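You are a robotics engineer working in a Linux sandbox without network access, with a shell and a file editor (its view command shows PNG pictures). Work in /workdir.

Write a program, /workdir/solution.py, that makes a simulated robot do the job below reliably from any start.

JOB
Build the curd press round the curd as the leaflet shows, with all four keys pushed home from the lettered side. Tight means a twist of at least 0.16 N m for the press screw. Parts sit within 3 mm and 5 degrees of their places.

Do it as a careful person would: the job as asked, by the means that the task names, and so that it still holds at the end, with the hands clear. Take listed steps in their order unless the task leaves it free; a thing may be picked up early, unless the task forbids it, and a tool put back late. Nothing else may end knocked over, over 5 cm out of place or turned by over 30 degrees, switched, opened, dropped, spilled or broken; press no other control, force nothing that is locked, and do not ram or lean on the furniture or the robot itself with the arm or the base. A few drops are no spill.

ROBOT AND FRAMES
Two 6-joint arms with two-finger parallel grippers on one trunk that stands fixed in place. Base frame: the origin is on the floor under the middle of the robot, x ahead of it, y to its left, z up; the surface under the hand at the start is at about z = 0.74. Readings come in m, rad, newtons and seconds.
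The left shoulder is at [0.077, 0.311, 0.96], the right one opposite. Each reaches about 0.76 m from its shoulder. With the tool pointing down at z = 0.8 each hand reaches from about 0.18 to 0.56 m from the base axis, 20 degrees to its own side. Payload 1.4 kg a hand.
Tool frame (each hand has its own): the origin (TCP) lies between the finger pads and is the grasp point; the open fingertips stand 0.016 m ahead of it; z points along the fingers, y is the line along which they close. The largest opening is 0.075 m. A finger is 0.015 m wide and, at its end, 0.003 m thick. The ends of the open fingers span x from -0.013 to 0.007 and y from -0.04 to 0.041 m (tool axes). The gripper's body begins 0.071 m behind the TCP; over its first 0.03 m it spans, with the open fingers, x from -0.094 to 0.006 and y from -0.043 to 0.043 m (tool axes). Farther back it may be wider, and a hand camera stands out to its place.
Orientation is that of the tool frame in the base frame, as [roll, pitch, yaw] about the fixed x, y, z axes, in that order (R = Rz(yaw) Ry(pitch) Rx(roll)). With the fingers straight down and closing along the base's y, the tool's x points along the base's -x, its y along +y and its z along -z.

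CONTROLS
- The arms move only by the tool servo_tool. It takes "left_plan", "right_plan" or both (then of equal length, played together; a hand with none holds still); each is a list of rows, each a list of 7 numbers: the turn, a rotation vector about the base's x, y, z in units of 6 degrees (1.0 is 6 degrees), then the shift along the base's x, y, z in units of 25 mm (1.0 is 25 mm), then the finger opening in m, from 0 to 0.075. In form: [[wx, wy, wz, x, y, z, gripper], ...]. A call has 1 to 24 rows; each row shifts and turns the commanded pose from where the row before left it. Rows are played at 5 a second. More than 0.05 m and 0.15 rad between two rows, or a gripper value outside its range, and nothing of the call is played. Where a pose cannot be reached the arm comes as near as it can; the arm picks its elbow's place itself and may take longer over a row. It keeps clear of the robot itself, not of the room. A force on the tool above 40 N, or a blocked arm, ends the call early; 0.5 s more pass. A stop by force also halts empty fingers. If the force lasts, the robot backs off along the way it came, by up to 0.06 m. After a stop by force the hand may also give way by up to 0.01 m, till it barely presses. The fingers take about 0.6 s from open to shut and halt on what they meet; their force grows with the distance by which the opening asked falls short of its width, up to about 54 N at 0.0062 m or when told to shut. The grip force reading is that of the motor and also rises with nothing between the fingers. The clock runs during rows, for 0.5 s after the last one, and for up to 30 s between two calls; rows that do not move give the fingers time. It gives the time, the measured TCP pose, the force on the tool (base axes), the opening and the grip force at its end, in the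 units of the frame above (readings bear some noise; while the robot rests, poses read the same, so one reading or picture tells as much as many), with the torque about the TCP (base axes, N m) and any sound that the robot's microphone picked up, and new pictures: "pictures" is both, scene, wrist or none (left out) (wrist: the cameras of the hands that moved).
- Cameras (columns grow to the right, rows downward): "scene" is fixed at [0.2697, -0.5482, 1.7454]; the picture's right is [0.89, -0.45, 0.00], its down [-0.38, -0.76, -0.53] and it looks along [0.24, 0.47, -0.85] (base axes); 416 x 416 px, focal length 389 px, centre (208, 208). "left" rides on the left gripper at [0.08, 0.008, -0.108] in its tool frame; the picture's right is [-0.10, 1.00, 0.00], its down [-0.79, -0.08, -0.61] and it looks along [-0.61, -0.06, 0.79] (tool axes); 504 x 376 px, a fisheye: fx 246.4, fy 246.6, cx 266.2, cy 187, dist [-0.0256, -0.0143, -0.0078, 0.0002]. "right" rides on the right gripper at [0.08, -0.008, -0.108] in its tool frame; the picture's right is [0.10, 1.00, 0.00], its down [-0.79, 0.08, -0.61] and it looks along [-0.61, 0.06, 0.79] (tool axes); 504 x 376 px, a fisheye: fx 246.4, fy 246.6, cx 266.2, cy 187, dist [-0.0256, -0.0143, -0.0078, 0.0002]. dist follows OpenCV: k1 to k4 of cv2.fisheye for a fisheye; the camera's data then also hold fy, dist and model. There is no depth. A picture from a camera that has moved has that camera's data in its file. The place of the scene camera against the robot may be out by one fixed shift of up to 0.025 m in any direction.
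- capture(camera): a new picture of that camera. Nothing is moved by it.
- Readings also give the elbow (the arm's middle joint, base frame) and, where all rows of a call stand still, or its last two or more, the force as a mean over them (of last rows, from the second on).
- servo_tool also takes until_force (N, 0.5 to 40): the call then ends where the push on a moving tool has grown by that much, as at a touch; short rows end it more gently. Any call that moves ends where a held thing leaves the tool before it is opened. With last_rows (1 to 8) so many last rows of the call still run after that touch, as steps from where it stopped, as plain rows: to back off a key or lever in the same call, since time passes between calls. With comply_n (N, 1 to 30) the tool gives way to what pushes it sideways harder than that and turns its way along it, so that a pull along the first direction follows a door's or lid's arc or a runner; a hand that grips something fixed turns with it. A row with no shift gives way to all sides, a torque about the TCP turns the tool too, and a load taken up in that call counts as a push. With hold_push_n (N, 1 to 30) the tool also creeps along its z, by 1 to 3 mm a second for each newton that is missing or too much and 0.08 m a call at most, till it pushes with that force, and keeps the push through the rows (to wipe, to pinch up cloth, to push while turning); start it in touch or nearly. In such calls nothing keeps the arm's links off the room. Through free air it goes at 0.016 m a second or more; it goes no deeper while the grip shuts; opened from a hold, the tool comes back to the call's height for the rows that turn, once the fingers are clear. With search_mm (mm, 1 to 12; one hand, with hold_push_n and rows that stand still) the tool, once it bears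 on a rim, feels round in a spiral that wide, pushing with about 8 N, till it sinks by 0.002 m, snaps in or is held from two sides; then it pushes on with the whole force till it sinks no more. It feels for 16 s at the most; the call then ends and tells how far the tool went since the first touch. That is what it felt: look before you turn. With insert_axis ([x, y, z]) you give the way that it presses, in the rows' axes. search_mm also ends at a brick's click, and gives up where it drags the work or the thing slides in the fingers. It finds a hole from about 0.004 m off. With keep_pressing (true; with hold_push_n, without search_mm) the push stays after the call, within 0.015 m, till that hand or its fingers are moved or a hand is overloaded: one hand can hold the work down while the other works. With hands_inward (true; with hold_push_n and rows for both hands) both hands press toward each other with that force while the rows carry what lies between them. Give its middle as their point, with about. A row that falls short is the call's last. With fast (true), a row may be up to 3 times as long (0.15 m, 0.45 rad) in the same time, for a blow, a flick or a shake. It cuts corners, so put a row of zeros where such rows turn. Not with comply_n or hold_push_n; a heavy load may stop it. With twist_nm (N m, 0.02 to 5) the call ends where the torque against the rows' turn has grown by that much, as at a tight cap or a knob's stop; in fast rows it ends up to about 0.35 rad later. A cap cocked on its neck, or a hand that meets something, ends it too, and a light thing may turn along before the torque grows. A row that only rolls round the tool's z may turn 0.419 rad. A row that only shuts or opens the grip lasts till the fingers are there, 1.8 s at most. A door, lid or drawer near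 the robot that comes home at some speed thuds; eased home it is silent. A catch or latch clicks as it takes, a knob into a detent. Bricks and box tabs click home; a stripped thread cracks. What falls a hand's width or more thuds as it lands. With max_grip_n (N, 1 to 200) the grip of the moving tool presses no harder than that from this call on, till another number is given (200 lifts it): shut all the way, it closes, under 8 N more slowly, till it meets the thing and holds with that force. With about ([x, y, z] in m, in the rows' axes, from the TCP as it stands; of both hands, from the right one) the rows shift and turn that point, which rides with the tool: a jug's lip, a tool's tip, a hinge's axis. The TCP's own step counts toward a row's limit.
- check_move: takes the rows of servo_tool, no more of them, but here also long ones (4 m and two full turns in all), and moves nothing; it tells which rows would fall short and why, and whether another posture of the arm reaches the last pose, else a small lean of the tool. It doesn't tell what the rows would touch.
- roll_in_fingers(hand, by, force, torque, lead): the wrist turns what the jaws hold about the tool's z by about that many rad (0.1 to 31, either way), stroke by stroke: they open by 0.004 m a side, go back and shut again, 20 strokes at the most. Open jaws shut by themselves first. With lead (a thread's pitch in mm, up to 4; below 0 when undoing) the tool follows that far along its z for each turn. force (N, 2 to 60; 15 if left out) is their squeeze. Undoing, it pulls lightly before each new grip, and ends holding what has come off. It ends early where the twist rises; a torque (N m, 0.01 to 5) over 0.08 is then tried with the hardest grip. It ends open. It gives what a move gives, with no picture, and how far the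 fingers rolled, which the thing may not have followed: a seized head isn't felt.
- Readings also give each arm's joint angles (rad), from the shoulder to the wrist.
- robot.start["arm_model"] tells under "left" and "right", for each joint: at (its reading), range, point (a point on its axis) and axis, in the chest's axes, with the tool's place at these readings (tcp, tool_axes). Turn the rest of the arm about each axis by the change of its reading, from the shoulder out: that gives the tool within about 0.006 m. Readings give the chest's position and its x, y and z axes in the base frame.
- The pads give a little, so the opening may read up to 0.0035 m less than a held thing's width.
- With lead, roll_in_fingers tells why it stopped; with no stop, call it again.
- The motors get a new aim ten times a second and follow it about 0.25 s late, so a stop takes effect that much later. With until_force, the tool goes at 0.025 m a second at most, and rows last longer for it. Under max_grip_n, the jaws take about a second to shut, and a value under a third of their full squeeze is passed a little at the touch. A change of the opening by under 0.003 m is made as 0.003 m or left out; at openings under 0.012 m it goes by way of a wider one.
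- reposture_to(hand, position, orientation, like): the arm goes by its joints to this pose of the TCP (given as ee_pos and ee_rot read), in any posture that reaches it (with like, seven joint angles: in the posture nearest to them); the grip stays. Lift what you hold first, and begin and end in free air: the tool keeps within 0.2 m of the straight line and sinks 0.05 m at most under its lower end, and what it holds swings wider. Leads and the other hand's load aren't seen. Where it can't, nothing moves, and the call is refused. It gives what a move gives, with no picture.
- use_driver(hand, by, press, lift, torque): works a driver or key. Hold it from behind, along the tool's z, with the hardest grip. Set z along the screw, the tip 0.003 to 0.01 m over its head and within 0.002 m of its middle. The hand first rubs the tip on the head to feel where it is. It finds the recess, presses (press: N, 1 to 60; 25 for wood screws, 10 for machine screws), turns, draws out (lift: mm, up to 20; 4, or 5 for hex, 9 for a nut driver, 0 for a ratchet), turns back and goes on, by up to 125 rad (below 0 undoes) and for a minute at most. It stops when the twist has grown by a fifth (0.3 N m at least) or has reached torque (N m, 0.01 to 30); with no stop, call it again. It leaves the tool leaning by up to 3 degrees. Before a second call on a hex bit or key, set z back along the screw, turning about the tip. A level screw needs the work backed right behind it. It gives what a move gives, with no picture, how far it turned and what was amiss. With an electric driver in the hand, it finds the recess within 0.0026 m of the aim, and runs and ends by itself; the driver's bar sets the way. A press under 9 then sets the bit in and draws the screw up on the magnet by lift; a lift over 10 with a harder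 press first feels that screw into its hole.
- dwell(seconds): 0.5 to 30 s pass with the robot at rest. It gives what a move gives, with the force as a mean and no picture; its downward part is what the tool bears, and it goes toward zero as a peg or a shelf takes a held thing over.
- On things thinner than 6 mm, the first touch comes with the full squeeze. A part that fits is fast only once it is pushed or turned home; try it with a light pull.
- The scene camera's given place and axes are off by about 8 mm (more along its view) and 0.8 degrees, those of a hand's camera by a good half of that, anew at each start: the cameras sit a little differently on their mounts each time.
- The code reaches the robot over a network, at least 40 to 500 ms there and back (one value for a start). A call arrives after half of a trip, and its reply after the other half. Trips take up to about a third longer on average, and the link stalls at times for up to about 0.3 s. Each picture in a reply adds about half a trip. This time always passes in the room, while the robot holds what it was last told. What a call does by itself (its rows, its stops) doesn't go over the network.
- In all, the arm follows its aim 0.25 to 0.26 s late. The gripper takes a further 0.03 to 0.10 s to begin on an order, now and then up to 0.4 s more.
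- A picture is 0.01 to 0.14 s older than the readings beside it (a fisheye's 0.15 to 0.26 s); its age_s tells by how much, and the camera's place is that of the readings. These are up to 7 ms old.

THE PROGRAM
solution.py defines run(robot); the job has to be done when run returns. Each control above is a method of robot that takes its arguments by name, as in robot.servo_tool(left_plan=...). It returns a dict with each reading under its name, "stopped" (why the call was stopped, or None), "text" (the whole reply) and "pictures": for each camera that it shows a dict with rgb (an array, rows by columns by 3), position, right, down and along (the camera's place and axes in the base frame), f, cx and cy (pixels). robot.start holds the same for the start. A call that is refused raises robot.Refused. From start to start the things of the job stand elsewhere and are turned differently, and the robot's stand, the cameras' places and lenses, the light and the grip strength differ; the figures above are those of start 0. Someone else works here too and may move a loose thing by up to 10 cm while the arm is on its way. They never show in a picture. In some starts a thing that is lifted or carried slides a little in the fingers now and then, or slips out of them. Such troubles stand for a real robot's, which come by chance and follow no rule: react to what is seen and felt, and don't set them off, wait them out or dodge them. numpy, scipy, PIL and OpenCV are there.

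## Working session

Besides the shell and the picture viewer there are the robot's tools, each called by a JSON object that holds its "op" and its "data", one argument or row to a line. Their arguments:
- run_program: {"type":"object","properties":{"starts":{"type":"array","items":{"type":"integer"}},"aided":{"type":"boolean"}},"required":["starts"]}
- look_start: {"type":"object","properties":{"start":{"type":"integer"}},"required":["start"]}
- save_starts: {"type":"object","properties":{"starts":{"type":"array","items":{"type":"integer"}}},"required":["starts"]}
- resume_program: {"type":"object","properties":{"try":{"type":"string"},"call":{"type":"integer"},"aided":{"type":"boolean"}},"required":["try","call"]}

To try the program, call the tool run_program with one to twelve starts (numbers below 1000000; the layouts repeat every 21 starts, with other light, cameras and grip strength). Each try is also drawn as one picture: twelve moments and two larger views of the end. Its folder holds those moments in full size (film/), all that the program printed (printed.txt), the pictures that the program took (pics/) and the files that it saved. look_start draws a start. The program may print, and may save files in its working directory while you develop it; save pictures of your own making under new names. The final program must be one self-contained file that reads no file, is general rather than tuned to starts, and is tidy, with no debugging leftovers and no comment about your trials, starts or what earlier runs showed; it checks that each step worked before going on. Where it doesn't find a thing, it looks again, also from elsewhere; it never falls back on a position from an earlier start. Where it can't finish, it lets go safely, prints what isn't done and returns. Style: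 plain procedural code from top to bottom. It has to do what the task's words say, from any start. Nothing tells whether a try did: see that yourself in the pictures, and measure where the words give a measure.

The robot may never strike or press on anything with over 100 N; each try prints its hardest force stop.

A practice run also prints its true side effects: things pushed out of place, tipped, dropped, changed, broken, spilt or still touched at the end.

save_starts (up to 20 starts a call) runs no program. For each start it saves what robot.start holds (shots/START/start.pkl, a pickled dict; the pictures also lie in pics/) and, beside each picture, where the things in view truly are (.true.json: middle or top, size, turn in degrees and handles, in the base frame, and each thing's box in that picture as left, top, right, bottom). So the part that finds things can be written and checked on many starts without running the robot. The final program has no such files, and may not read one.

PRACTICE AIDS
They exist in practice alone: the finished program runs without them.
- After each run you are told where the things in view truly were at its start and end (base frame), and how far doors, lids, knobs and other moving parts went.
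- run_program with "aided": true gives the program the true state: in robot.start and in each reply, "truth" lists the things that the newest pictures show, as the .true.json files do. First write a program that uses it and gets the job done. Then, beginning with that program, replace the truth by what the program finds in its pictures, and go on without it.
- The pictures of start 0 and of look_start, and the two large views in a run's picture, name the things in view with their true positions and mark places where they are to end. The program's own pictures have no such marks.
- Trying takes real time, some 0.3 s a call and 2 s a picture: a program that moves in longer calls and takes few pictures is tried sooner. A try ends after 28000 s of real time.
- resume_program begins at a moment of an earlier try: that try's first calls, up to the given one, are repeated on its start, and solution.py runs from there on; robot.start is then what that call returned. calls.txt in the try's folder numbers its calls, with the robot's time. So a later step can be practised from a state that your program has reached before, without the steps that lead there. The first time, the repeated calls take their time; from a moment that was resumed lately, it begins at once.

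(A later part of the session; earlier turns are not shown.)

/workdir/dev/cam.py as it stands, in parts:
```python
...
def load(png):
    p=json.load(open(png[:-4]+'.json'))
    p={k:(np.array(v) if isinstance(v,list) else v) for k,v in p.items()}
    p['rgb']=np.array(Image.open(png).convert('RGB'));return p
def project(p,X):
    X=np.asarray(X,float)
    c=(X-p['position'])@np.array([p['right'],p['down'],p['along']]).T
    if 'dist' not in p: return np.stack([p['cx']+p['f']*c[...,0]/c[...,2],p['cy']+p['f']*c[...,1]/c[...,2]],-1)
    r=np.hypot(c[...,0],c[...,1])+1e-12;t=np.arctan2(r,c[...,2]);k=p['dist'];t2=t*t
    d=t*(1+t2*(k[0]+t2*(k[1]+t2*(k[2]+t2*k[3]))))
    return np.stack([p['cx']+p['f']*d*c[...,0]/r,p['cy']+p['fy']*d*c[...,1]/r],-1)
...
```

View /workdir/tmp/a.png

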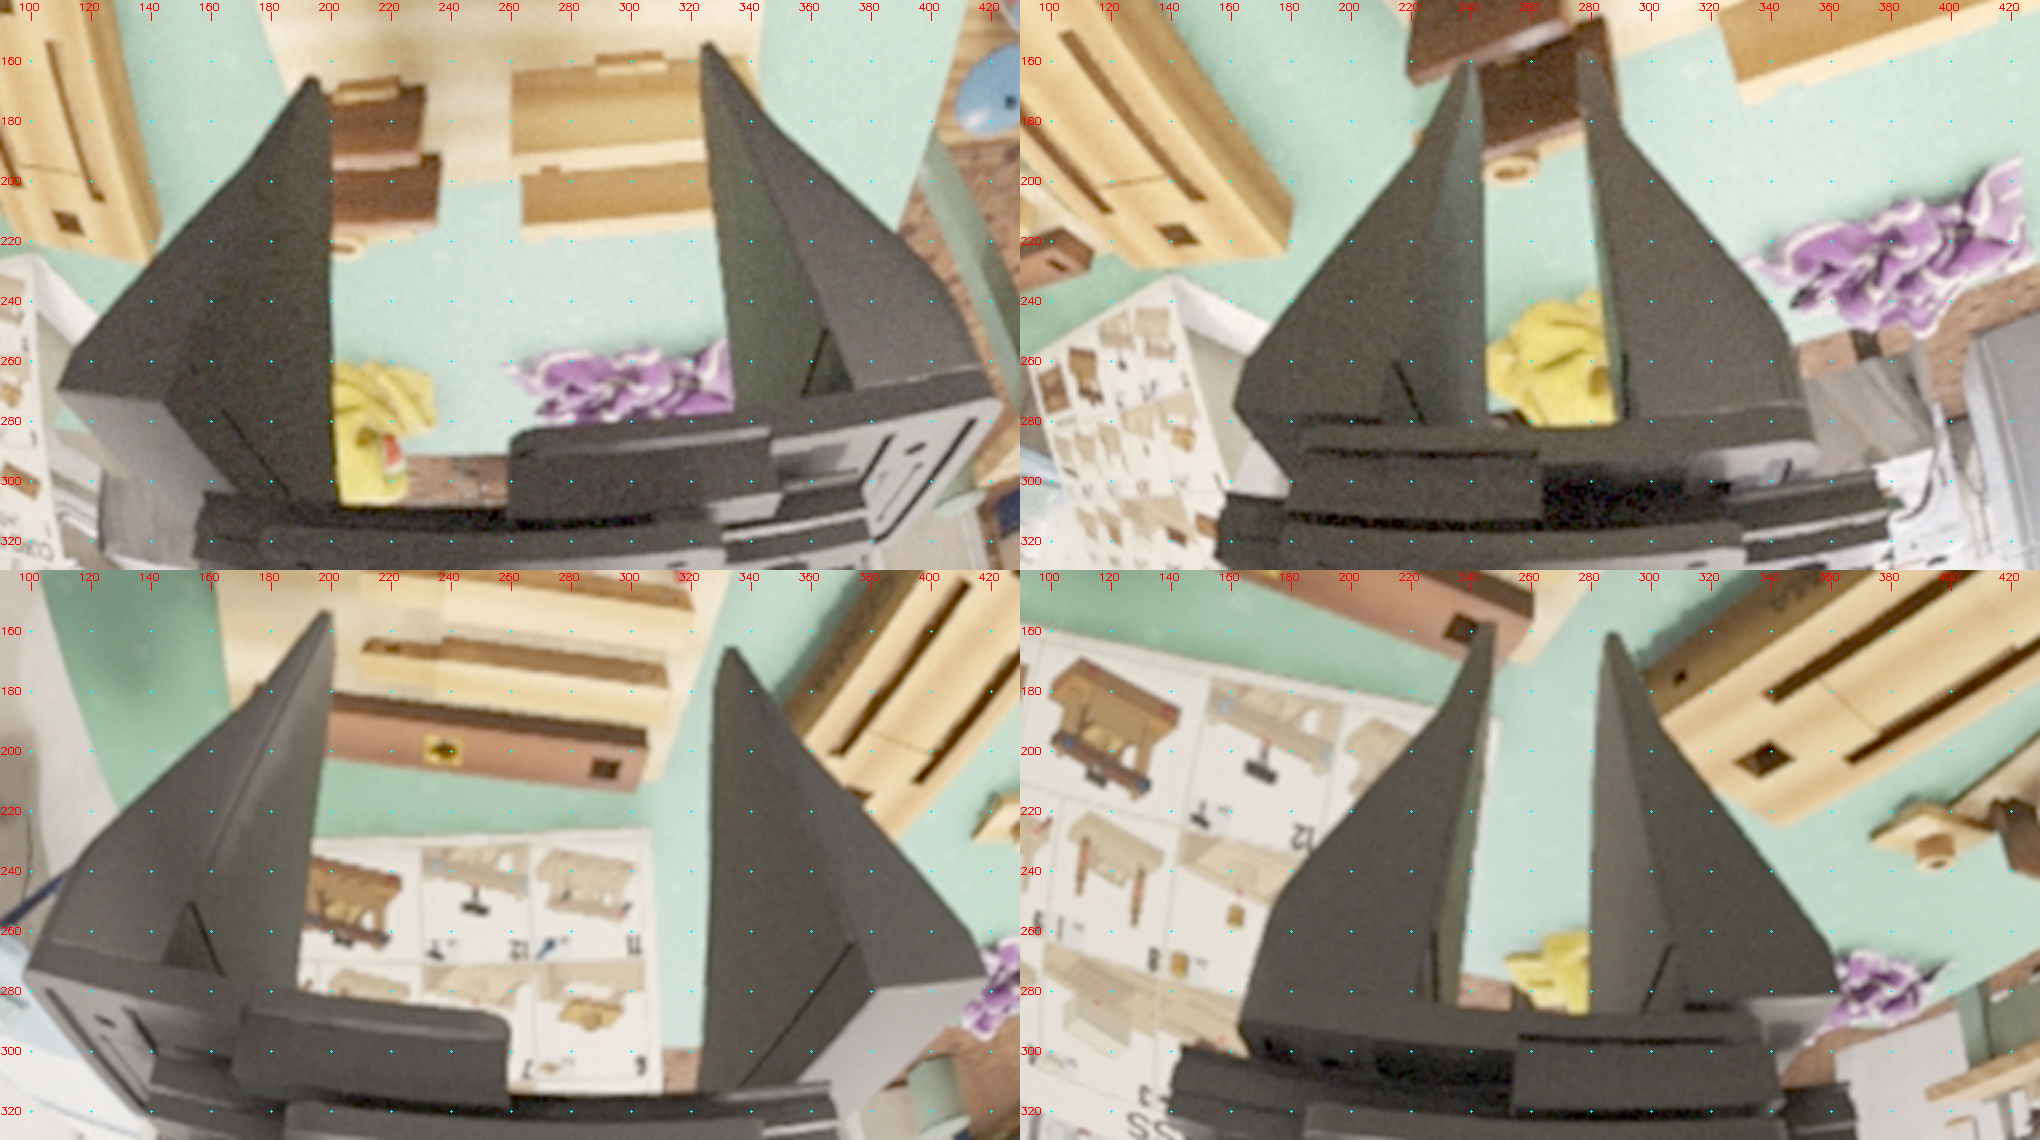

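```bash
cd /workdir; mkdir -p src; cat > src/a_geom.py <<'EOF'
"""Builds the curd press of the leaflet round the curd.

Every part is found by fitting its edges in the pictures of the hand cameras, and is put in its
place relative to the press base as seen in the same picture. Poses are 4 x 4 matrices, in m and rad.
"""
import itertools
from types import SimpleNamespace

import cv2
import numpy as np
from scipy.optimize import least_squares
from scipy.spatial.transform import Rotation

MM = 0.001
DEG = np.pi / 180
TABLE = 0.74
TRAY = 0.75
HANDS = ("left", "right")
SIDE = {"left": 1, "right": -1}
OTHER = {"left": "right", "right": "left"}
X, Y, Z = np.eye(3)
DOWN = np.diag([-1.0, 1.0, -1.0])


# ---------------------------------------------------------------- poses

def rx(a):
    return np.array([[1, 0, 0], [0, np.cos(a), -np.sin(a)], [0, np.sin(a), np.cos(a)]])


def ry(a):
    return np.array([[np.cos(a), 0, np.sin(a)], [0, 1, 0], [-np.sin(a), 0, np.cos(a)]])


def rz(a):
    return np.array([[np.cos(a), -np.sin(a), 0], [np.sin(a), np.cos(a), 0], [0, 0, 1]])


def turn(vector):
    return cv2.Rodrigues(np.asarray(vector, float).reshape(3, 1))[0]


def turn_of(R):
    return Rotation.from_matrix(R[:3, :3]).as_rotvec()


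def frame(p=(0, 0, 0), R=None):
    T = np.eye(4)
    T[:3, 3] = p
    if R is not None:
        T[:3, :3] = R
    return T


def inv(T):
    return frame(-T[:3, :3].T @ T[:3, 3], T[:3, :3].T)


def carry(T, points):
    return np.asarray(points, float) @ T[:3, :3].T + T[:3, 3]


def shifted(T, by):
    return frame(T[:3, 3] + by, T[:3, :3])


def nudged(T, six):
    """T turned about its own origin by six[:3] and shifted by six[3:], both in the outer axes."""
    return frame(T[:3, 3] + six[3:], turn(six[:3]) @ T[:3, :3])


def gap(A, B):
    """The nudge that takes A to B."""
    return np.r_[turn_of(B[:3, :3] @ A[:3, :3].T), B[:3, 3] - A[:3, 3]]


def yaw_of(T):
    return np.arctan2(T[1, 0], T[0, 0])


def wrap(a, period=2 * np.pi):
    return (a + period / 2) % period - period / 2


def norm(v):
    return float(np.linalg.norm(v))


def aim(yaw, lean=0.0):
    """Tool orientation: fingers down, leaning by lean toward the direction yaw."""
    return rz(yaw) @ ry(-lean) @ DOWN


# ---------------------------------------------------------------- the arms' kinematics

JOINT_LOW = np.array([-2.58, -1.53, 0.24, -1.536, 0.035, -2.059])
JOINT_HIGH = np.array([3.01, 2.05, 3.05, 1.536, 3.107, 2.059])
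UPPER_ARM = np.array([0, 0, 0.264])
FOREARM = np.array([0.245, 0, 0.06])
WRIST = 0.074
WRIST_TO_TCP = np.array([0.044, 0, 0.1663])


def shoulder(hand):
    return np.array([0.06, 0.3 * SIDE[hand], 0.96])


def forward(hand, q):
    s = SIDE[hand]
    R = rz(-s * q[0])
    p = shoulder(hand) + 0.02 * R[:, 0]
    for angle, link in ((q[1], UPPER_ARM), (q[2] - np.pi / 2, FOREARM), (q[3] - np.pi / 2, -WRIST * Z)):
        R = R @ ry(angle)
        p = p + R @ link
    R = R @ rx(s * (q[4] - np.pi / 2)) @ rz(s * q[5]) @ DOWN
    return frame(p + R @ WRIST_TO_TCP, R)


def joints_for(hand, T):
    """Joint angles for the tool pose T, or None where the arm is too short."""
    s = SIDE[hand]
    w = T[:3, 3] - T[:3, :3] @ WRIST_TO_TCP - shoulder(hand)
    heading = np.arctan2(w[1], w[0])
    M = rz(-heading) @ T[:3, :3] @ DOWN
    pitch = np.arctan2(M[0, 2], M[2, 2])
    x, z = np.hypot(w[0], w[1]) - 0.02 + WRIST * np.sin(pitch), w[2] + WRIST * np.cos(pitch)
    a, b = UPPER_ARM[2], np.hypot(FOREARM[0], FOREARM[2])
    cosine = (x * x + z * z - a * a - b * b) / (2 * a * b)
    if abs(cosine) > 1:
        return None
    bend = np.arccos(cosine)
    lift = np.arctan2(x, z) - np.arctan2(b * np.sin(bend), a + b * cosine)
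    elbow = bend + np.arctan2(FOREARM[2], FOREARM[0])
    return np.array([-s * heading, lift, elbow, pitch - lift - elbow + np.pi,
                     np.pi / 2 - s * np.arcsin(np.clip(M[1, 2], -1, 1)), s * np.arctan2(M[1, 0], M[1, 1])])


def leeway(hand, T):
    """How far, in rad, the nearest joint is from its limit at the tool pose T; below 0 out of reach."""
    q = joints_for(hand, T)
    return -1.0 if q is None else float(min((q - JOINT_LOW).min(), (JOINT_HIGH - q).min()))


def nominal_mount(hand):
    s = SIDE[hand]
    along = np.array([-0.61, -0.061 * s, 0.79])
    along /= norm(along)
    right = np.array([-0.1 * s, 1, 0])
    right = right - along * (right @ along)
    right /= norm(right)
    return frame([0.08, 0.008 * s, -0.108], np.column_stack([right, np.cross(along, right), along]))
EOF
cat > src/b_shapes.py <<'EOF'


# ---------------------------------------------------------------- shapes of the parts (sizes in mm)

def block(length, width, bottom, top, x=0.0, y=0.0):
    return np.array([[x - length / 2, y - width / 2, bottom], [x + length / 2, y + width / 2, top]]) * MM


def merged_boxes(full, grid):
    """Few boxes that together cover the filled cells of a grid."""
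    left, boxes = full.copy(), []
    while left.any():
        low = np.argwhere(left)[0]
        high = low + 1
        for axis in range(3):
            while high[axis] < full.shape[axis]:
                high[axis] += 1
                if not full[tuple(map(slice, low, high))].all():
                    high[axis] -= 1
                    break
        left[tuple(map(slice, low, high))] = False
        boxes.append([[grid[a][low[a]] for a in range(3)], [grid[a][high[a]] for a in range(3)]])
    return np.array(boxes)


def shape(blocks, holes=(), rounds=(), lines=(), skip=(), step=2.0):
    """Edge points and solid boxes of a part made of blocks less holes, plus upright cylinders.

    rounds are (x, y, radius, bottom, top); one with bottom == top is only a circle. lines are further
    edges, and no edges are kept inside the blocks of skip.
    """
    points, tangents, weights, boxes = [], [], [], []

    def add_line(a, b, weight):
        n = max(1, round(norm(b - a) / (step * MM)))
        points.extend(a + (b - a) * (np.arange(n)[:, None] + 0.5) / n)
        tangents.extend([(b - a) / n] * n)
        weights.extend([weight] * n)

    if len(blocks):
        grid = [np.unique(np.round([b[:, a] for b in (*blocks, *holes)], 6)) for a in range(3)]
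        middles = np.stack(np.meshgrid(*[(g[1:] + g[:-1]) / 2 for g in grid], indexing="ij"), -1)
        full = inside(middles, blocks) & ~inside(middles, holes)
        boxes = list(merged_boxes(full, grid))
        for axis in range(3):
            order = [axis, (axis + 1) % 3, (axis + 2) % 3]
            cells = np.pad(full.transpose(order), ((0, 0), (1, 1), (1, 1))).astype(int)
            around = cells[:, 1:, 1:] + cells[:, :-1, 1:] + cells[:, 1:, :-1] + cells[:, :-1, :-1]
            for count, weight in ((1, 1.0), (3, 0.3)):
                change = np.diff(np.pad(around == count, ((1, 1), (0, 0), (0, 0))).astype(int), axis=0)
                starts, ends = (np.argwhere(change.transpose(1, 2, 0) == c) for c in (1, -1))
                for (j, k, first), (_, _, last) in zip(starts, ends):
                    a, b = np.zeros((2, 3))
                    a[order] = grid[axis][first], grid[order[1]][j], grid[order[2]][k]
                    b[order] = grid[axis][last], grid[order[1]][j], grid[order[2]][k]
                    add_line(a, b, weight)
    for a, b in lines:
        add_line(np.array(a) * MM, np.array(b) * MM, 1.0)
    tubes = []
    for x, y, radius, bottom, top in rounds:
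        n = max(16, round(2 * np.pi * radius / step))
        ring = np.column_stack([np.cos(np.arange(n) * 2 * np.pi / n), np.sin(np.arange(n) * 2 * np.pi / n), np.zeros(n)])
        for z, weight in {bottom: 0.5, top: 1.0}.items():
            points.extend((ring * radius + [x, y, z]) * MM)
            tangents.extend(np.cross(Z, ring) * radius * MM * 2 * np.pi / n)
            weights.extend([weight] * n)
        if top > bottom:
            tubes.append(np.array([x, y, radius, bottom, top]) * MM)
            boxes += [block(2 * radius * np.cos(a), 2 * radius * np.sin(a), bottom, top, x, y) for a in np.array([15, 45, 75]) * DEG]
    points, boxes = np.array(points), np.array(boxes)
    keep = ~inside(points, skip)
    return SimpleNamespace(points=points[keep], tangents=np.array(tangents)[keep], weights=np.array(weights)[keep],
                           boxes=boxes, tubes=tubes, low=boxes[:, 0].min(0), high=boxes[:, 1].max(0))


def inside(points, boxes):
    result = np.zeros(points.shape[:-1], bool)
    for low, high in boxes:
        result |= ((points >= low - 1e-7) & (points <= high + 1e-7)).all(-1)
    return result
EOF
cat > src/d_vision.py <<'EOF'


# ---------------------------------------------------------------- pictures

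def pixels(view, points):
    """Where points, given in the camera's frame, lie in the picture."""
    x, y, z = points[..., 0], points[..., 1], points[..., 2]
    if view.dist is None:
        scale = 1 / np.maximum(z, 1e-6)
    else:
        r = np.hypot(x, y) + 1e-12
        angle = np.arctan2(r, z)
        scale = angle * np.polyval([*view.dist[::-1], 1], np.minimum(angle, 1.3) ** 2) / r
    return np.stack([x * scale, y * scale], -1) * view.focal + view.centre


def rays(view, uv):
    """Unit directions, in the camera's frame, of places in the picture."""
    xy = (np.asarray(uv, float) - view.centre) / view.focal
    r = np.hypot(xy[..., 0], xy[..., 1]) + 1e-12
    angle = np.arctan(r) if view.dist is None else r
    if view.dist is not None:
        for _ in range(6):
            angle = r / np.polyval([*view.dist[::-1], 1], np.minimum(angle, 1.3) ** 2)
    return np.concatenate([xy * (np.sin(angle) / r)[..., None], np.cos(angle)[..., None]], -1)


def sample(image, uv):
    uv = np.asarray(uv, np.float32)
    flat = uv.reshape(-1, 2)
    padded = np.pad(flat, ((0, -len(flat) % 512 + 512 * (len(flat) == 0)), (0, 0))).reshape(-1, 512, 2)
    values = cv2.remap(image, padded, None, cv2.INTER_LINEAR)
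    return values.reshape(-1, *image.shape[2:])[:len(flat)].reshape(*uv.shape[:-1], *image.shape[2:])


def make_view(picture):
    """A picture with its camera's data and its gradients of brightness and colour."""
    rgb = np.asarray(picture["rgb"], np.float32)
    axes = np.column_stack([picture["right"], picture["down"], picture["along"]])
    view = SimpleNamespace(
        rgb=np.asarray(picture["rgb"], np.uint8), dist=picture.get("dist"),
        focal=np.array([picture["f"], picture.get("fy", picture["f"])]), centre=np.array([picture["cx"], picture["cy"]]) - 0.5,
        pose=frame(picture["position"], Rotation.from_matrix(axes).as_matrix()))
    soft = cv2.GaussianBlur(rgb, (0, 0), 0.7)
    mix = np.array([[0.35, 0.45, 0.2], [0.9, -0.9, 0], [0.3, 0.3, -0.6]], np.float32)
    channels = cv2.transform(soft, mix)
    level = cv2.GaussianBlur(channels[..., 0], (0, 0), 2.0)[..., None] + 40
    view.slope_u = cv2.Scharr(channels, -1, 1, 0, scale=1 / 32) / level
    view.slope_v = cv2.Scharr(channels, -1, 0, 1, scale=1 / 32) / level
    view.clear = np.zeros(rgb.shape[:2], np.uint8)
    view.clear[3:-3, 3:-3] = 1
    if view.dist is not None:
        v, u = np.indices(rgb.shape[:2])
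        view.clear[np.hypot(u - view.centre[0], v - view.centre[1]) > 250] = 0
    return view


def is_clear(view, uv):
    h, w = view.clear.shape
    return view.clear[np.clip(uv[..., 1] + 0.5, 0, h - 1).astype(int), np.clip(uv[..., 0] + 0.5, 0, w - 1).astype(int)] > 0


def edge_strength(view, uv, normals):
    """How sharply the picture changes across the normals at uv, less its change along the edge."""
    du, dv = sample(view.slope_u, uv), sample(view.slope_v, uv)
    nu, nv = normals[..., :1], normals[..., 1:]
    across = ((du * nu + dv * nv) ** 2).sum(-1)
    along = ((dv * nu - du * nv) ** 2).sum(-1)
    return np.sqrt(np.maximum(across - 2 * along, 0))


# ---------------------------------------------------------------- fitting a shape to a picture

EDGE_FLOOR = 0.025


def hidden_by(boxes, eye, points, margin):
    """Which points the boxes, grown by margin, hide from the eye; all in one frame."""
    with np.errstate(divide="ignore", invalid="ignore"):
        step = (1 / (points - eye)).astype(np.float32)[:, None]
        a = (boxes[:, 0] - margin - eye).astype(np.float32) * step
        b = (boxes[:, 1] + margin - eye).astype(np.float32) * step
    enter, leave = np.minimum(a, b).max(-1), np.maximum(a, b).min(-1)
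    return ((enter < leave) & (enter < 1) & (leave > 0)).any(1)


def outline(view, form, T, others=(), margin=1.0 * MM):
    """The edge points of form at T that view can see: points and tangents in form's frame, and weights."""
    eye = carry(inv(T), view.pose[:3, 3])
    points, tangents, weights = [form.points], [form.tangents], [form.weights]
    for x, y, radius, bottom, top in form.tubes:
        bearing = np.arctan2(eye[1] - y, eye[0] - x)
        spread = np.arccos(min(1.0, radius / np.hypot(eye[0] - x, eye[1] - y)))
        n = max(2, round((top - bottom) / (2 * MM)))
        for a in (bearing - spread, bearing + spread):
            points.append([[x + radius * np.cos(a), y + radius * np.sin(a), bottom + (top - bottom) * (i + 0.5) / n] for i in range(n)])
            tangents.append([Z * (top - bottom) / n] * n)
            weights.append(np.ones(n))
    points, tangents, weights = (np.concatenate(a) for a in (points, tangents, weights))
    seen = np.flatnonzero(is_clear(view, pixels(view, carry(inv(view.pose) @ T, points))))
    seen = seen[~hidden_by(form.boxes, eye, points[seen], -0.1 * MM)]
    for other, place in others:
        into = inv(place) @ T
        bounds = np.array([[other.low, other.high]])
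        near = seen[hidden_by(bounds, carry(into, eye), carry(into, points[seen]), margin)]
        if len(near):
            seen = np.setdiff1d(seen, near[hidden_by(other.boxes, carry(into, eye), carry(into, points[near]), margin)])
    return points[seen], tangents[seen], weights[seen]


def drawn(view, T, points, tangents):
    """Pixels, unit normals and lengths in pixels of edge pieces."""
    into = inv(view.pose) @ T
    uv = pixels(view, carry(into, points))
    along = pixels(view, carry(into, points + tangents * 0.1)) - uv
    length = np.hypot(along[:, 0], along[:, 1]) + 1e-9
    return uv, np.column_stack([-along[:, 1], along[:, 0]]) / length[:, None], length * 10


def edge_peaks(view, uv, normals, reach):
    """Offsets and merits of the picture's edges along each normal, within reach pixels."""
    step = 0.5 if reach < 5 else 1.0
    offsets = np.arange(-reach - step, reach + 1.5 * step, step)
    places = uv[:, None] + offsets[:, None] * normals[:, None]
    s = edge_strength(view, places, normals[:, None])
    before, middle, after = s[:, :-2], s[:, 1:-1], s[:, 2:]
    peak = (middle > before) & (middle >= after) & is_clear(view, places[:, 1:-1])
    fine = np.clip((before - after) / np.minimum(2 * (before - 2 * middle + after), -1e-9), -0.5, 0.5)
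    return offsets[1:-1] + fine * step, peak * middle ** 2 / (middle ** 2 + EDGE_FLOOR ** 2) * np.sqrt(0.3 + np.minimum(middle / 0.15, 0.7))


def jacobian(view, T, points, normals):
    """How far each edge point moves along its normal for a nudge of T."""
    arms = points @ T[:3, :3].T
    seen = carry(inv(view.pose), arms + T[:3, 3])
    uv = pixels(view, seen)
    pull = np.column_stack([((pixels(view, seen + 1e-5 * axis) - uv) * normals).sum(1) for axis in view.pose[:3, :3]]) / 1e-5
    return np.column_stack([np.cross(arms, pull), pull])


def firmness(turns, shifts, axes=None):
    """The information matrix of a pose known within turns (degrees) and shifts (mm) along the axes."""
    R = np.kron(np.eye(2), np.eye(3) if axes is None else axes[:3, :3])
    return R @ np.diag(np.r_[np.ones(3) * turns * DEG, np.ones(3) * shifts * MM] ** -2) @ R.T


def match(view, form, T, others=()):
    """The share of the visible outline that lies on edges of the picture, and its length in pixels."""
    points, tangents, weights = outline(view, form, T, others)
    if len(points) < 4:
        return 0.0, 0.0
    uv, normals, length = drawn(view, T, points, tangents)
    offsets, merit = edge_peaks(view, uv, normals, 2)
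    weights = weights * length
    return float((merit * np.exp(-offsets ** 2 / 2)).max(1) @ weights / weights.sum()), float(weights.sum())


def fit(view, form, T, known, others=(), blurs=(4, 2.5, 1.5, 1.0, 0.7), prior=None):
    """Move form from T till its outline lies on the picture's edges; known tells how firm the prior pose is."""
    prior = T if prior is None else prior
    info = known
    for blur in blurs:
        points, tangents, weights = outline(view, form, T, others)
        if len(points) < 6:
            break
        uv, normals, length = drawn(view, T, points, tangents)
        offsets, merit = edge_peaks(view, uv, normals, int(np.ceil(2.5 * blur)))
        J = jacobian(view, T, points, normals)
        weights = weights * np.minimum(length, 4) / 8
        off, move = gap(prior, T), np.zeros(6)
        for _ in range(5):
            rest = offsets - (J @ move)[:, None]
            share = merit * np.exp(-rest ** 2 / (2 * blur ** 2))
            share /= share.sum(1, keepdims=True) + 0.15
            w = weights / max(0.4, 0.5 * blur) ** 2
            info = known + J.T @ (J * (w * share.sum(1))[:, None])
            move = np.linalg.solve(info, J.T @ (w * (share * offsets).sum(1)) - known @ off)
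        T = nudged(T, move)
    score, length = match(view, form, T, others)
    off = gap(prior, T)
    return SimpleNamespace(pose=T, score=score, length=length, info=info, strain=float(off @ known @ off))


def slides(view, form, T, reach, others=(), count=3):
    """The few shifts of form across the line of sight, within reach pixels, that best match the picture."""
    points, tangents, weights = outline(view, form, T, others)
    if len(points) < 6:
        return [T]
    some = slice(None, None, max(1, len(points) // 150))
    uv, normals, length = drawn(view, T, points[some], tangents[some])
    steps = np.arange(-reach, reach + 1, 1.5)
    grid = np.stack(np.meshgrid(steps, steps), -1)
    places = uv + grid[:, :, None]
    s = edge_strength(view, places, normals)
    merit = np.where(is_clear(view, places), s / (s + 2 * EDGE_FLOOR), 0.2) @ (weights[some] * length)
    merit = merit.astype(np.float32)
    peaks = np.argwhere(merit >= cv2.dilate(merit, np.ones((3, 3))))
    peaks = sorted(peaks, key=lambda p: -merit[tuple(p)])[:count]
    middle = carry(inv(view.pose) @ T, points.mean(0))
    at = pixels(view, middle)
    return [shifted(T, view.pose[:3, :3] @ (rays(view, at + grid[tuple(p)]) * norm(middle) - middle)) for p in peaks]


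def locate(view, form, T, known, others=(), reach=12):
    """fit, begun at several places round T; the best of them."""
    fits = [fit(view, form, start, known, others, (3, 2, 1.5, 1.0, 0.7), T) for start in slides(view, form, T, reach, others)]
    return max(fits, key=lambda f: f.score - 0.004 * f.strain)
EOF
cat > src/c_parts.py <<'EOF'


BOTH = (-1, 1)
BASE = shape([block(270, 130, -45, 0)],
             [block(27, 27, -35, 1, x=100 * s) for s in BOTH] + [block(141.5, 15, -12, 1, y=37.4 * s) for s in BOTH]
             + [block(90, 58, -2, 1)] + [block(9, 110, -27, -18, x=100 * s, y=-20) for s in BOTH], step=3)
EOF
cat > dev/t.py <<'EOF'
import glob,pickle,json,sys,os,time
from PIL import Image
for _f in sorted(glob.glob('/workdir/src/*.py')): exec(compile(open(_f).read(),_f,'exec'))
np.set_printoptions(precision=3,suppress=True,linewidth=200)
def pk(f): return pickle.load(open(f,'rb'))
def overlay(view,items,s=2,crop=None,others=True):
    im=cv2.resize(view.rgb,None,fx=s,fy=s,interpolation=cv2.INTER_CUBIC)
    cols=[(0,255,255),(255,0,255),(255,255,0),(0,255,0),(255,0,0),(80,80,255)]
    for k,(form,T) in enumerate(items):
        p,t,w=outline(view,form,T,[it for j,it in enumerate(items) if j!=k] if others else ())
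        for u,v in (pixels(view,carry(inv(view.pose)@T,p))+.5)*s:
            if 0<=int(v)<im.shape[0] and 0<=int(u)<im.shape[1]:
                im[int(v):int(v)+(2 if s>3 else 1),int(u):int(u)+(2 if s>3 else 1)]=cols[k%6]
    if crop is not None: im=im[max(0,int(crop[1]*s)):int(crop[3]*s),max(0,int(crop[0]*s)):int(crop[2]*s)]
    return im
def around(view,form,T,pad=12):
    c=np.array(list(itertools.product(*zip(form.low,form.high))))
    uv=pixels(view,carry(inv(view.pose)@T,np.vstack([c,form.points])));return [*(uv.min(0)-pad),*(uv.max(0)+pad)]
def grid(ims,cols,out='/workdir/tmp/a.png',cell=None):
    if cell: ims=[cv2.resize(i,None,fx=min(cell[0]/i.shape[1],cell[1]/i.shape[0])*.999,fy=min(cell[0]/i.shape[1],cell[1]/i.shape[0])*.999,interpolation=cv2.INTER_AREA) for i in ims]
    w=max(i.shape[1] for i in ims);h=max(i.shape[0] for i in ims)
    S_=np.zeros((h*((len(ims)+cols-1)//cols),w*cols,3),np.uint8)
    for k,i in enumerate(ims): S_[k//cols*h:k//cols*h+i.shape[0],k%cols*w:k%cols*w+i.shape[1]]=i
    Image.fromarray(S_).save(out)
def face(view,T,o,a,b,w,h,s=.2):
    U,V=np.meshgrid(np.arange(int(w/s))+.5,np.arange(int(h/s))+.5)
    P=(np.array(o)+U[...,None]*s*np.array(a)+V[...,None]*s*np.array(b))*MM
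    return cv2.remap(view.rgb,pixels(view,carry(inv(view.pose)@T,P)).astype(np.float32),None,cv2.INTER_CUBIC)
def read_pose(r,h): return frame(r[h+'_ee_pos'],Rotation.from_euler('xyz',r[h+'_ee_rot']).as_matrix())
EOF
cat > dev/fingers.py <<'EOF'
exec(open('/workdir/dev/t.py').read())
# silhouettes of the fingers, from the LEFT camera convention (right is mirrored)
data=[]
for s in range(20):
    r=pk(f'shots/{s}/start.pkl')
    for h in HANDS: data.append(((s,h),h,r))
for s in (1,3,5,6,10,13):
    for k in (1,2,3,4,5,6):
        r=pk(f'runs/006_start{s}/r{k:03d}.pkl')
        for h in HANDS: data.append(((s,h),h,r))
M={h:[] for h in HANDS}
for key,h,r in data:
    v=make_view(r['pictures'][h]);M[h].append(gap(nominal_mount(h),inv(read_pose(r,h))@v.pose))
for h in HANDS: print(h,np.mean(M[h],0)*1000,np.std(M[h],0)*1000)
v=make_view(data[0][2]['pictures']['left']);mt=nominal_mount('left')
def tri(a,b,sg):
    ra,rb=(mt[:3,:3]@rays(v,np.array(x,float)) for x in (a,b))
    oa=mt[:3,3]-Y*sg*.0375;ob=mt[:3,3]-Y*sg*.01
    t=np.linalg.lstsq(np.column_stack([ra,-rb]),ob-oa,rcond=None)[0];return (oa+ra*t[0]+ob+rb*t[1])/2*1000
for a,b in [((200,303),(245,285)),((200,260),(245,260)),((199,172),(244,172)),((195,165),(240,160)),((191,167),(236,162)),((173,193),(223,189)),((114,258),(166,258)),((109,268),(162,276)),((150,305),(180,300))]: print(tri(a,b,-1))
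for a,b in [((334,276),(290,280)),((324,165),(277,165)),((324,155),(276,158)),((328,154),(280,157)),((348,181),(292,186)),((400,231),(343,244)),((421,272),(354,284))]: print(tri(a,b,1))
EOF
python3 dev/fingers.py
```

```text
left [-0.07   1.327 -1.809 -0.105 -0.143  0.13 ] [1.004 0.875 0.946 0.508 0.38  0.214]
right [0.041 1.272 2.336 0.051 0.399 0.627] [0.877 0.865 0.785 0.907 1.005 0.331]
[-27.117  -0.55  -52.897]
[-35.418  -5.529 -25.537]
[ 2.416 -2.337  9.737]
[ 7.804 -4.019 11.972]
[ 7.717 -6.21  10.333]
[  7.661 -10.439 -13.609]
[  9.137 -27.67  -57.222]
[  8.96  -27.653 -64.123]
[-70.76  -56.668 -39.904]
[-53.49   -0.377 -30.631]
[ 1.938 -3.255 10.771]
[ 7.569 -3.391 11.013]
[ 8.166 -1.096 10.801]
[  8.384   3.305 -16.256]
[  0.457  21.88  -46.021]
[  5.454  20.595 -69.666]
```

```bash
cd /workdir; cat > dev/fingers.py <<'EOF'
exec(open('/workdir/dev/t.py').read())
data=[]
for s in range(20):
    r=pk(f'shots/{s}/start.pkl')
    for h in HANDS: data.append(((s,h),h,r[h+'_gripper_width'],make_view(r['pictures'][h])))
for s in (1,3,5,6,10,13):
    for k in (2,4,5,6):
        r=pk(f'runs/006_start{s}/r{k:03d}.pkl')
        for h in HANDS: data.append(((s,h),h,r[h+'_gripper_width'],make_view(r['pictures'][h])))
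# vertices: x, outward thickness, z ; chain from inner root over the tip to the outer root
A=np.array([[-58,0,-52],[-38,0,-24],[-7,0,10],[6,0,16],[6,2.5,16],[6,7,-10],[6,24,-53],[6,24,-60]],float)
B=np.array([[-52,0,-33],[-38,0,-20],[-7,0,10],[6,0,16],[6,2.5,16],[6,7,-12],[6,23,-42],[6,24,-65]],float)
V=np.array([A,B]);V0=V.copy()
def pts(V,h,w):
    P=[];Tn=[];I=[]
    for f,sg in enumerate((-1,1)):
        v=V[f]*MM;v=np.column_stack([v[:,0],sg*SIDE[h]*(v[:,1]+w/2),v[:,2]])
        for i in range(7):
            n=(8,14,8,2,10,14,3)[i];t=(np.arange(n)[:,None]+.5)/n
            P.append(v[i]+(v[i+1]-v[i])*t);Tn.append(np.tile((v[i+1]-v[i])/n,(n,1)));I+=[i]*n
    return np.vstack(P),np.vstack(Tn),np.array(I)
mounts={k:nominal_mount(k[1]) for k,*_ in data}
K=firmness(.5,4)
def form(h,w):
    P,Tn,I=pts(V,h,w);keep=I>=(0 if w>.01 else 4)
    return SimpleNamespace(points=P[keep],tangents=Tn[keep],weights=np.ones(keep.sum()),boxes=np.array([block(1,1,500,501)]),tubes=[])
for k,h,w,v in data[:40]:
    v.pose=np.eye(4)
    f=locate(v,form(h,w),inv(nominal_mount(h)),firmness(.5,5),reach=20);mounts[k]=inv(f.pose)
keys=list(mounts)
for it,blur in enumerate((2.5,2,1.5,1,1,.7,.7,.7)):
    nv=V.size;N=nv+6*len(keys);H=np.zeros((N,N));g=np.zeros(N)
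    for k,h,w,v in data:
        v.pose=np.eye(4);T=inv(mounts[k])
        P,Tn,I=pts(V,h,w);uv,n,l=drawn(v,T,P,Tn)
        off,m=edge_peaks(v,uv,n,int(np.ceil(2.5*blur)));sh=m*np.exp(-off**2/2/blur**2);sh/=sh.sum(1,keepdims=True)+.15
        sh*=(I>=(0 if w>.01 else 4))[:,None]
        J=np.zeros((len(P),N));j=nv+6*keys.index(k);J[:,j:j+6]=jacobian(v,T,P,n)
        for a in range(nv):
            W=V.copy();W.flat[a]+=.01;J[:,a]=((pixels(v,carry(T,pts(W,h,w)[0]))-uv)*n).sum(1)/.01
        H+=J.T@(J*sh.sum(1)[:,None])*2;g+=J.T@(sh*off).sum(1)*2
    sig=np.ones(V.shape)*3;sig[:,:4,1]=.2
    H[:nv,:nv]+=np.diag(sig.ravel()**-2.);g[:nv]-=(V-V0).ravel()*sig.ravel()**-2.
    for i,k in enumerate(keys):
        j=nv+6*i;H[j:j+6,j:j+6]+=K;g[j:j+6]-=K@gap(inv(nominal_mount(k[1])),inv(mounts[k]))
    d=np.linalg.solve(H,g);V+=d[:nv].reshape(V.shape)
    for i,k in enumerate(keys): mounts[k]=inv(nudged(inv(mounts[k]),d[nv+6*i:nv+6*i+6]))
print(np.round(V,1).tolist())
G=np.array([gap(nominal_mount(k[1]),mounts[k]) for k in keys])/np.r_[[DEG]*3,[MM]*3]
print(G[0::2].mean(0),G[1::2].mean(0),G.std(0));print(G[20:22],G[:2])
ims=[]
for k,h,w,v in data[20:22]+data[72:78]:
    ims.append(overlay(v,[(form(h,w),inv(mounts[k]))],3,(90,140,430,300)))
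grid(ims,2)
pickle.dump(mounts,open('dev/mounts.pkl','wb'))
EOF
python3 dev/fingers.py
```

```text
[[[-55.6, 0.2, -55.9], [-40.9, 1.7, -26.2], [-6.3, 0.1, 14.2], [3.9, 0.3, 16.2], [8.0, -0.1, 23.2], [8.0, 6.3, -12.7], [8.7, 23.2, -54.2], [8.3, 23.7, -60.2]], [[-53.8, 0.1, -38.6], [-46.7, 1.9, -32.4], [-9.7, 0.0, 11.8], [6.8, 0.2, 18.7], [7.6, 2.1, 13.7], [8.1, 6.7, -12.9], [8.1, 22.3, -50.1], [5.1, 24.4, -64.8]]]
[-0.122  0.002 -0.139  0.021  0.35   1.363] [-0.112  0.026  0.    -0.015 -0.104  0.649] [0.258 0.279 0.255 3.503 2.653 4.081]
[[ 0.174  0.011 -0.079 -1.229  3.966  3.508]
 [ 0.01  -0.219 -0.132 -2.003  0.183  6.395]] [[-0.1   -0.169 -0.154 -3.55  -0.775  1.737]
 [-0.358  0.388  0.351  1.627  2.141 -4.443]]
```

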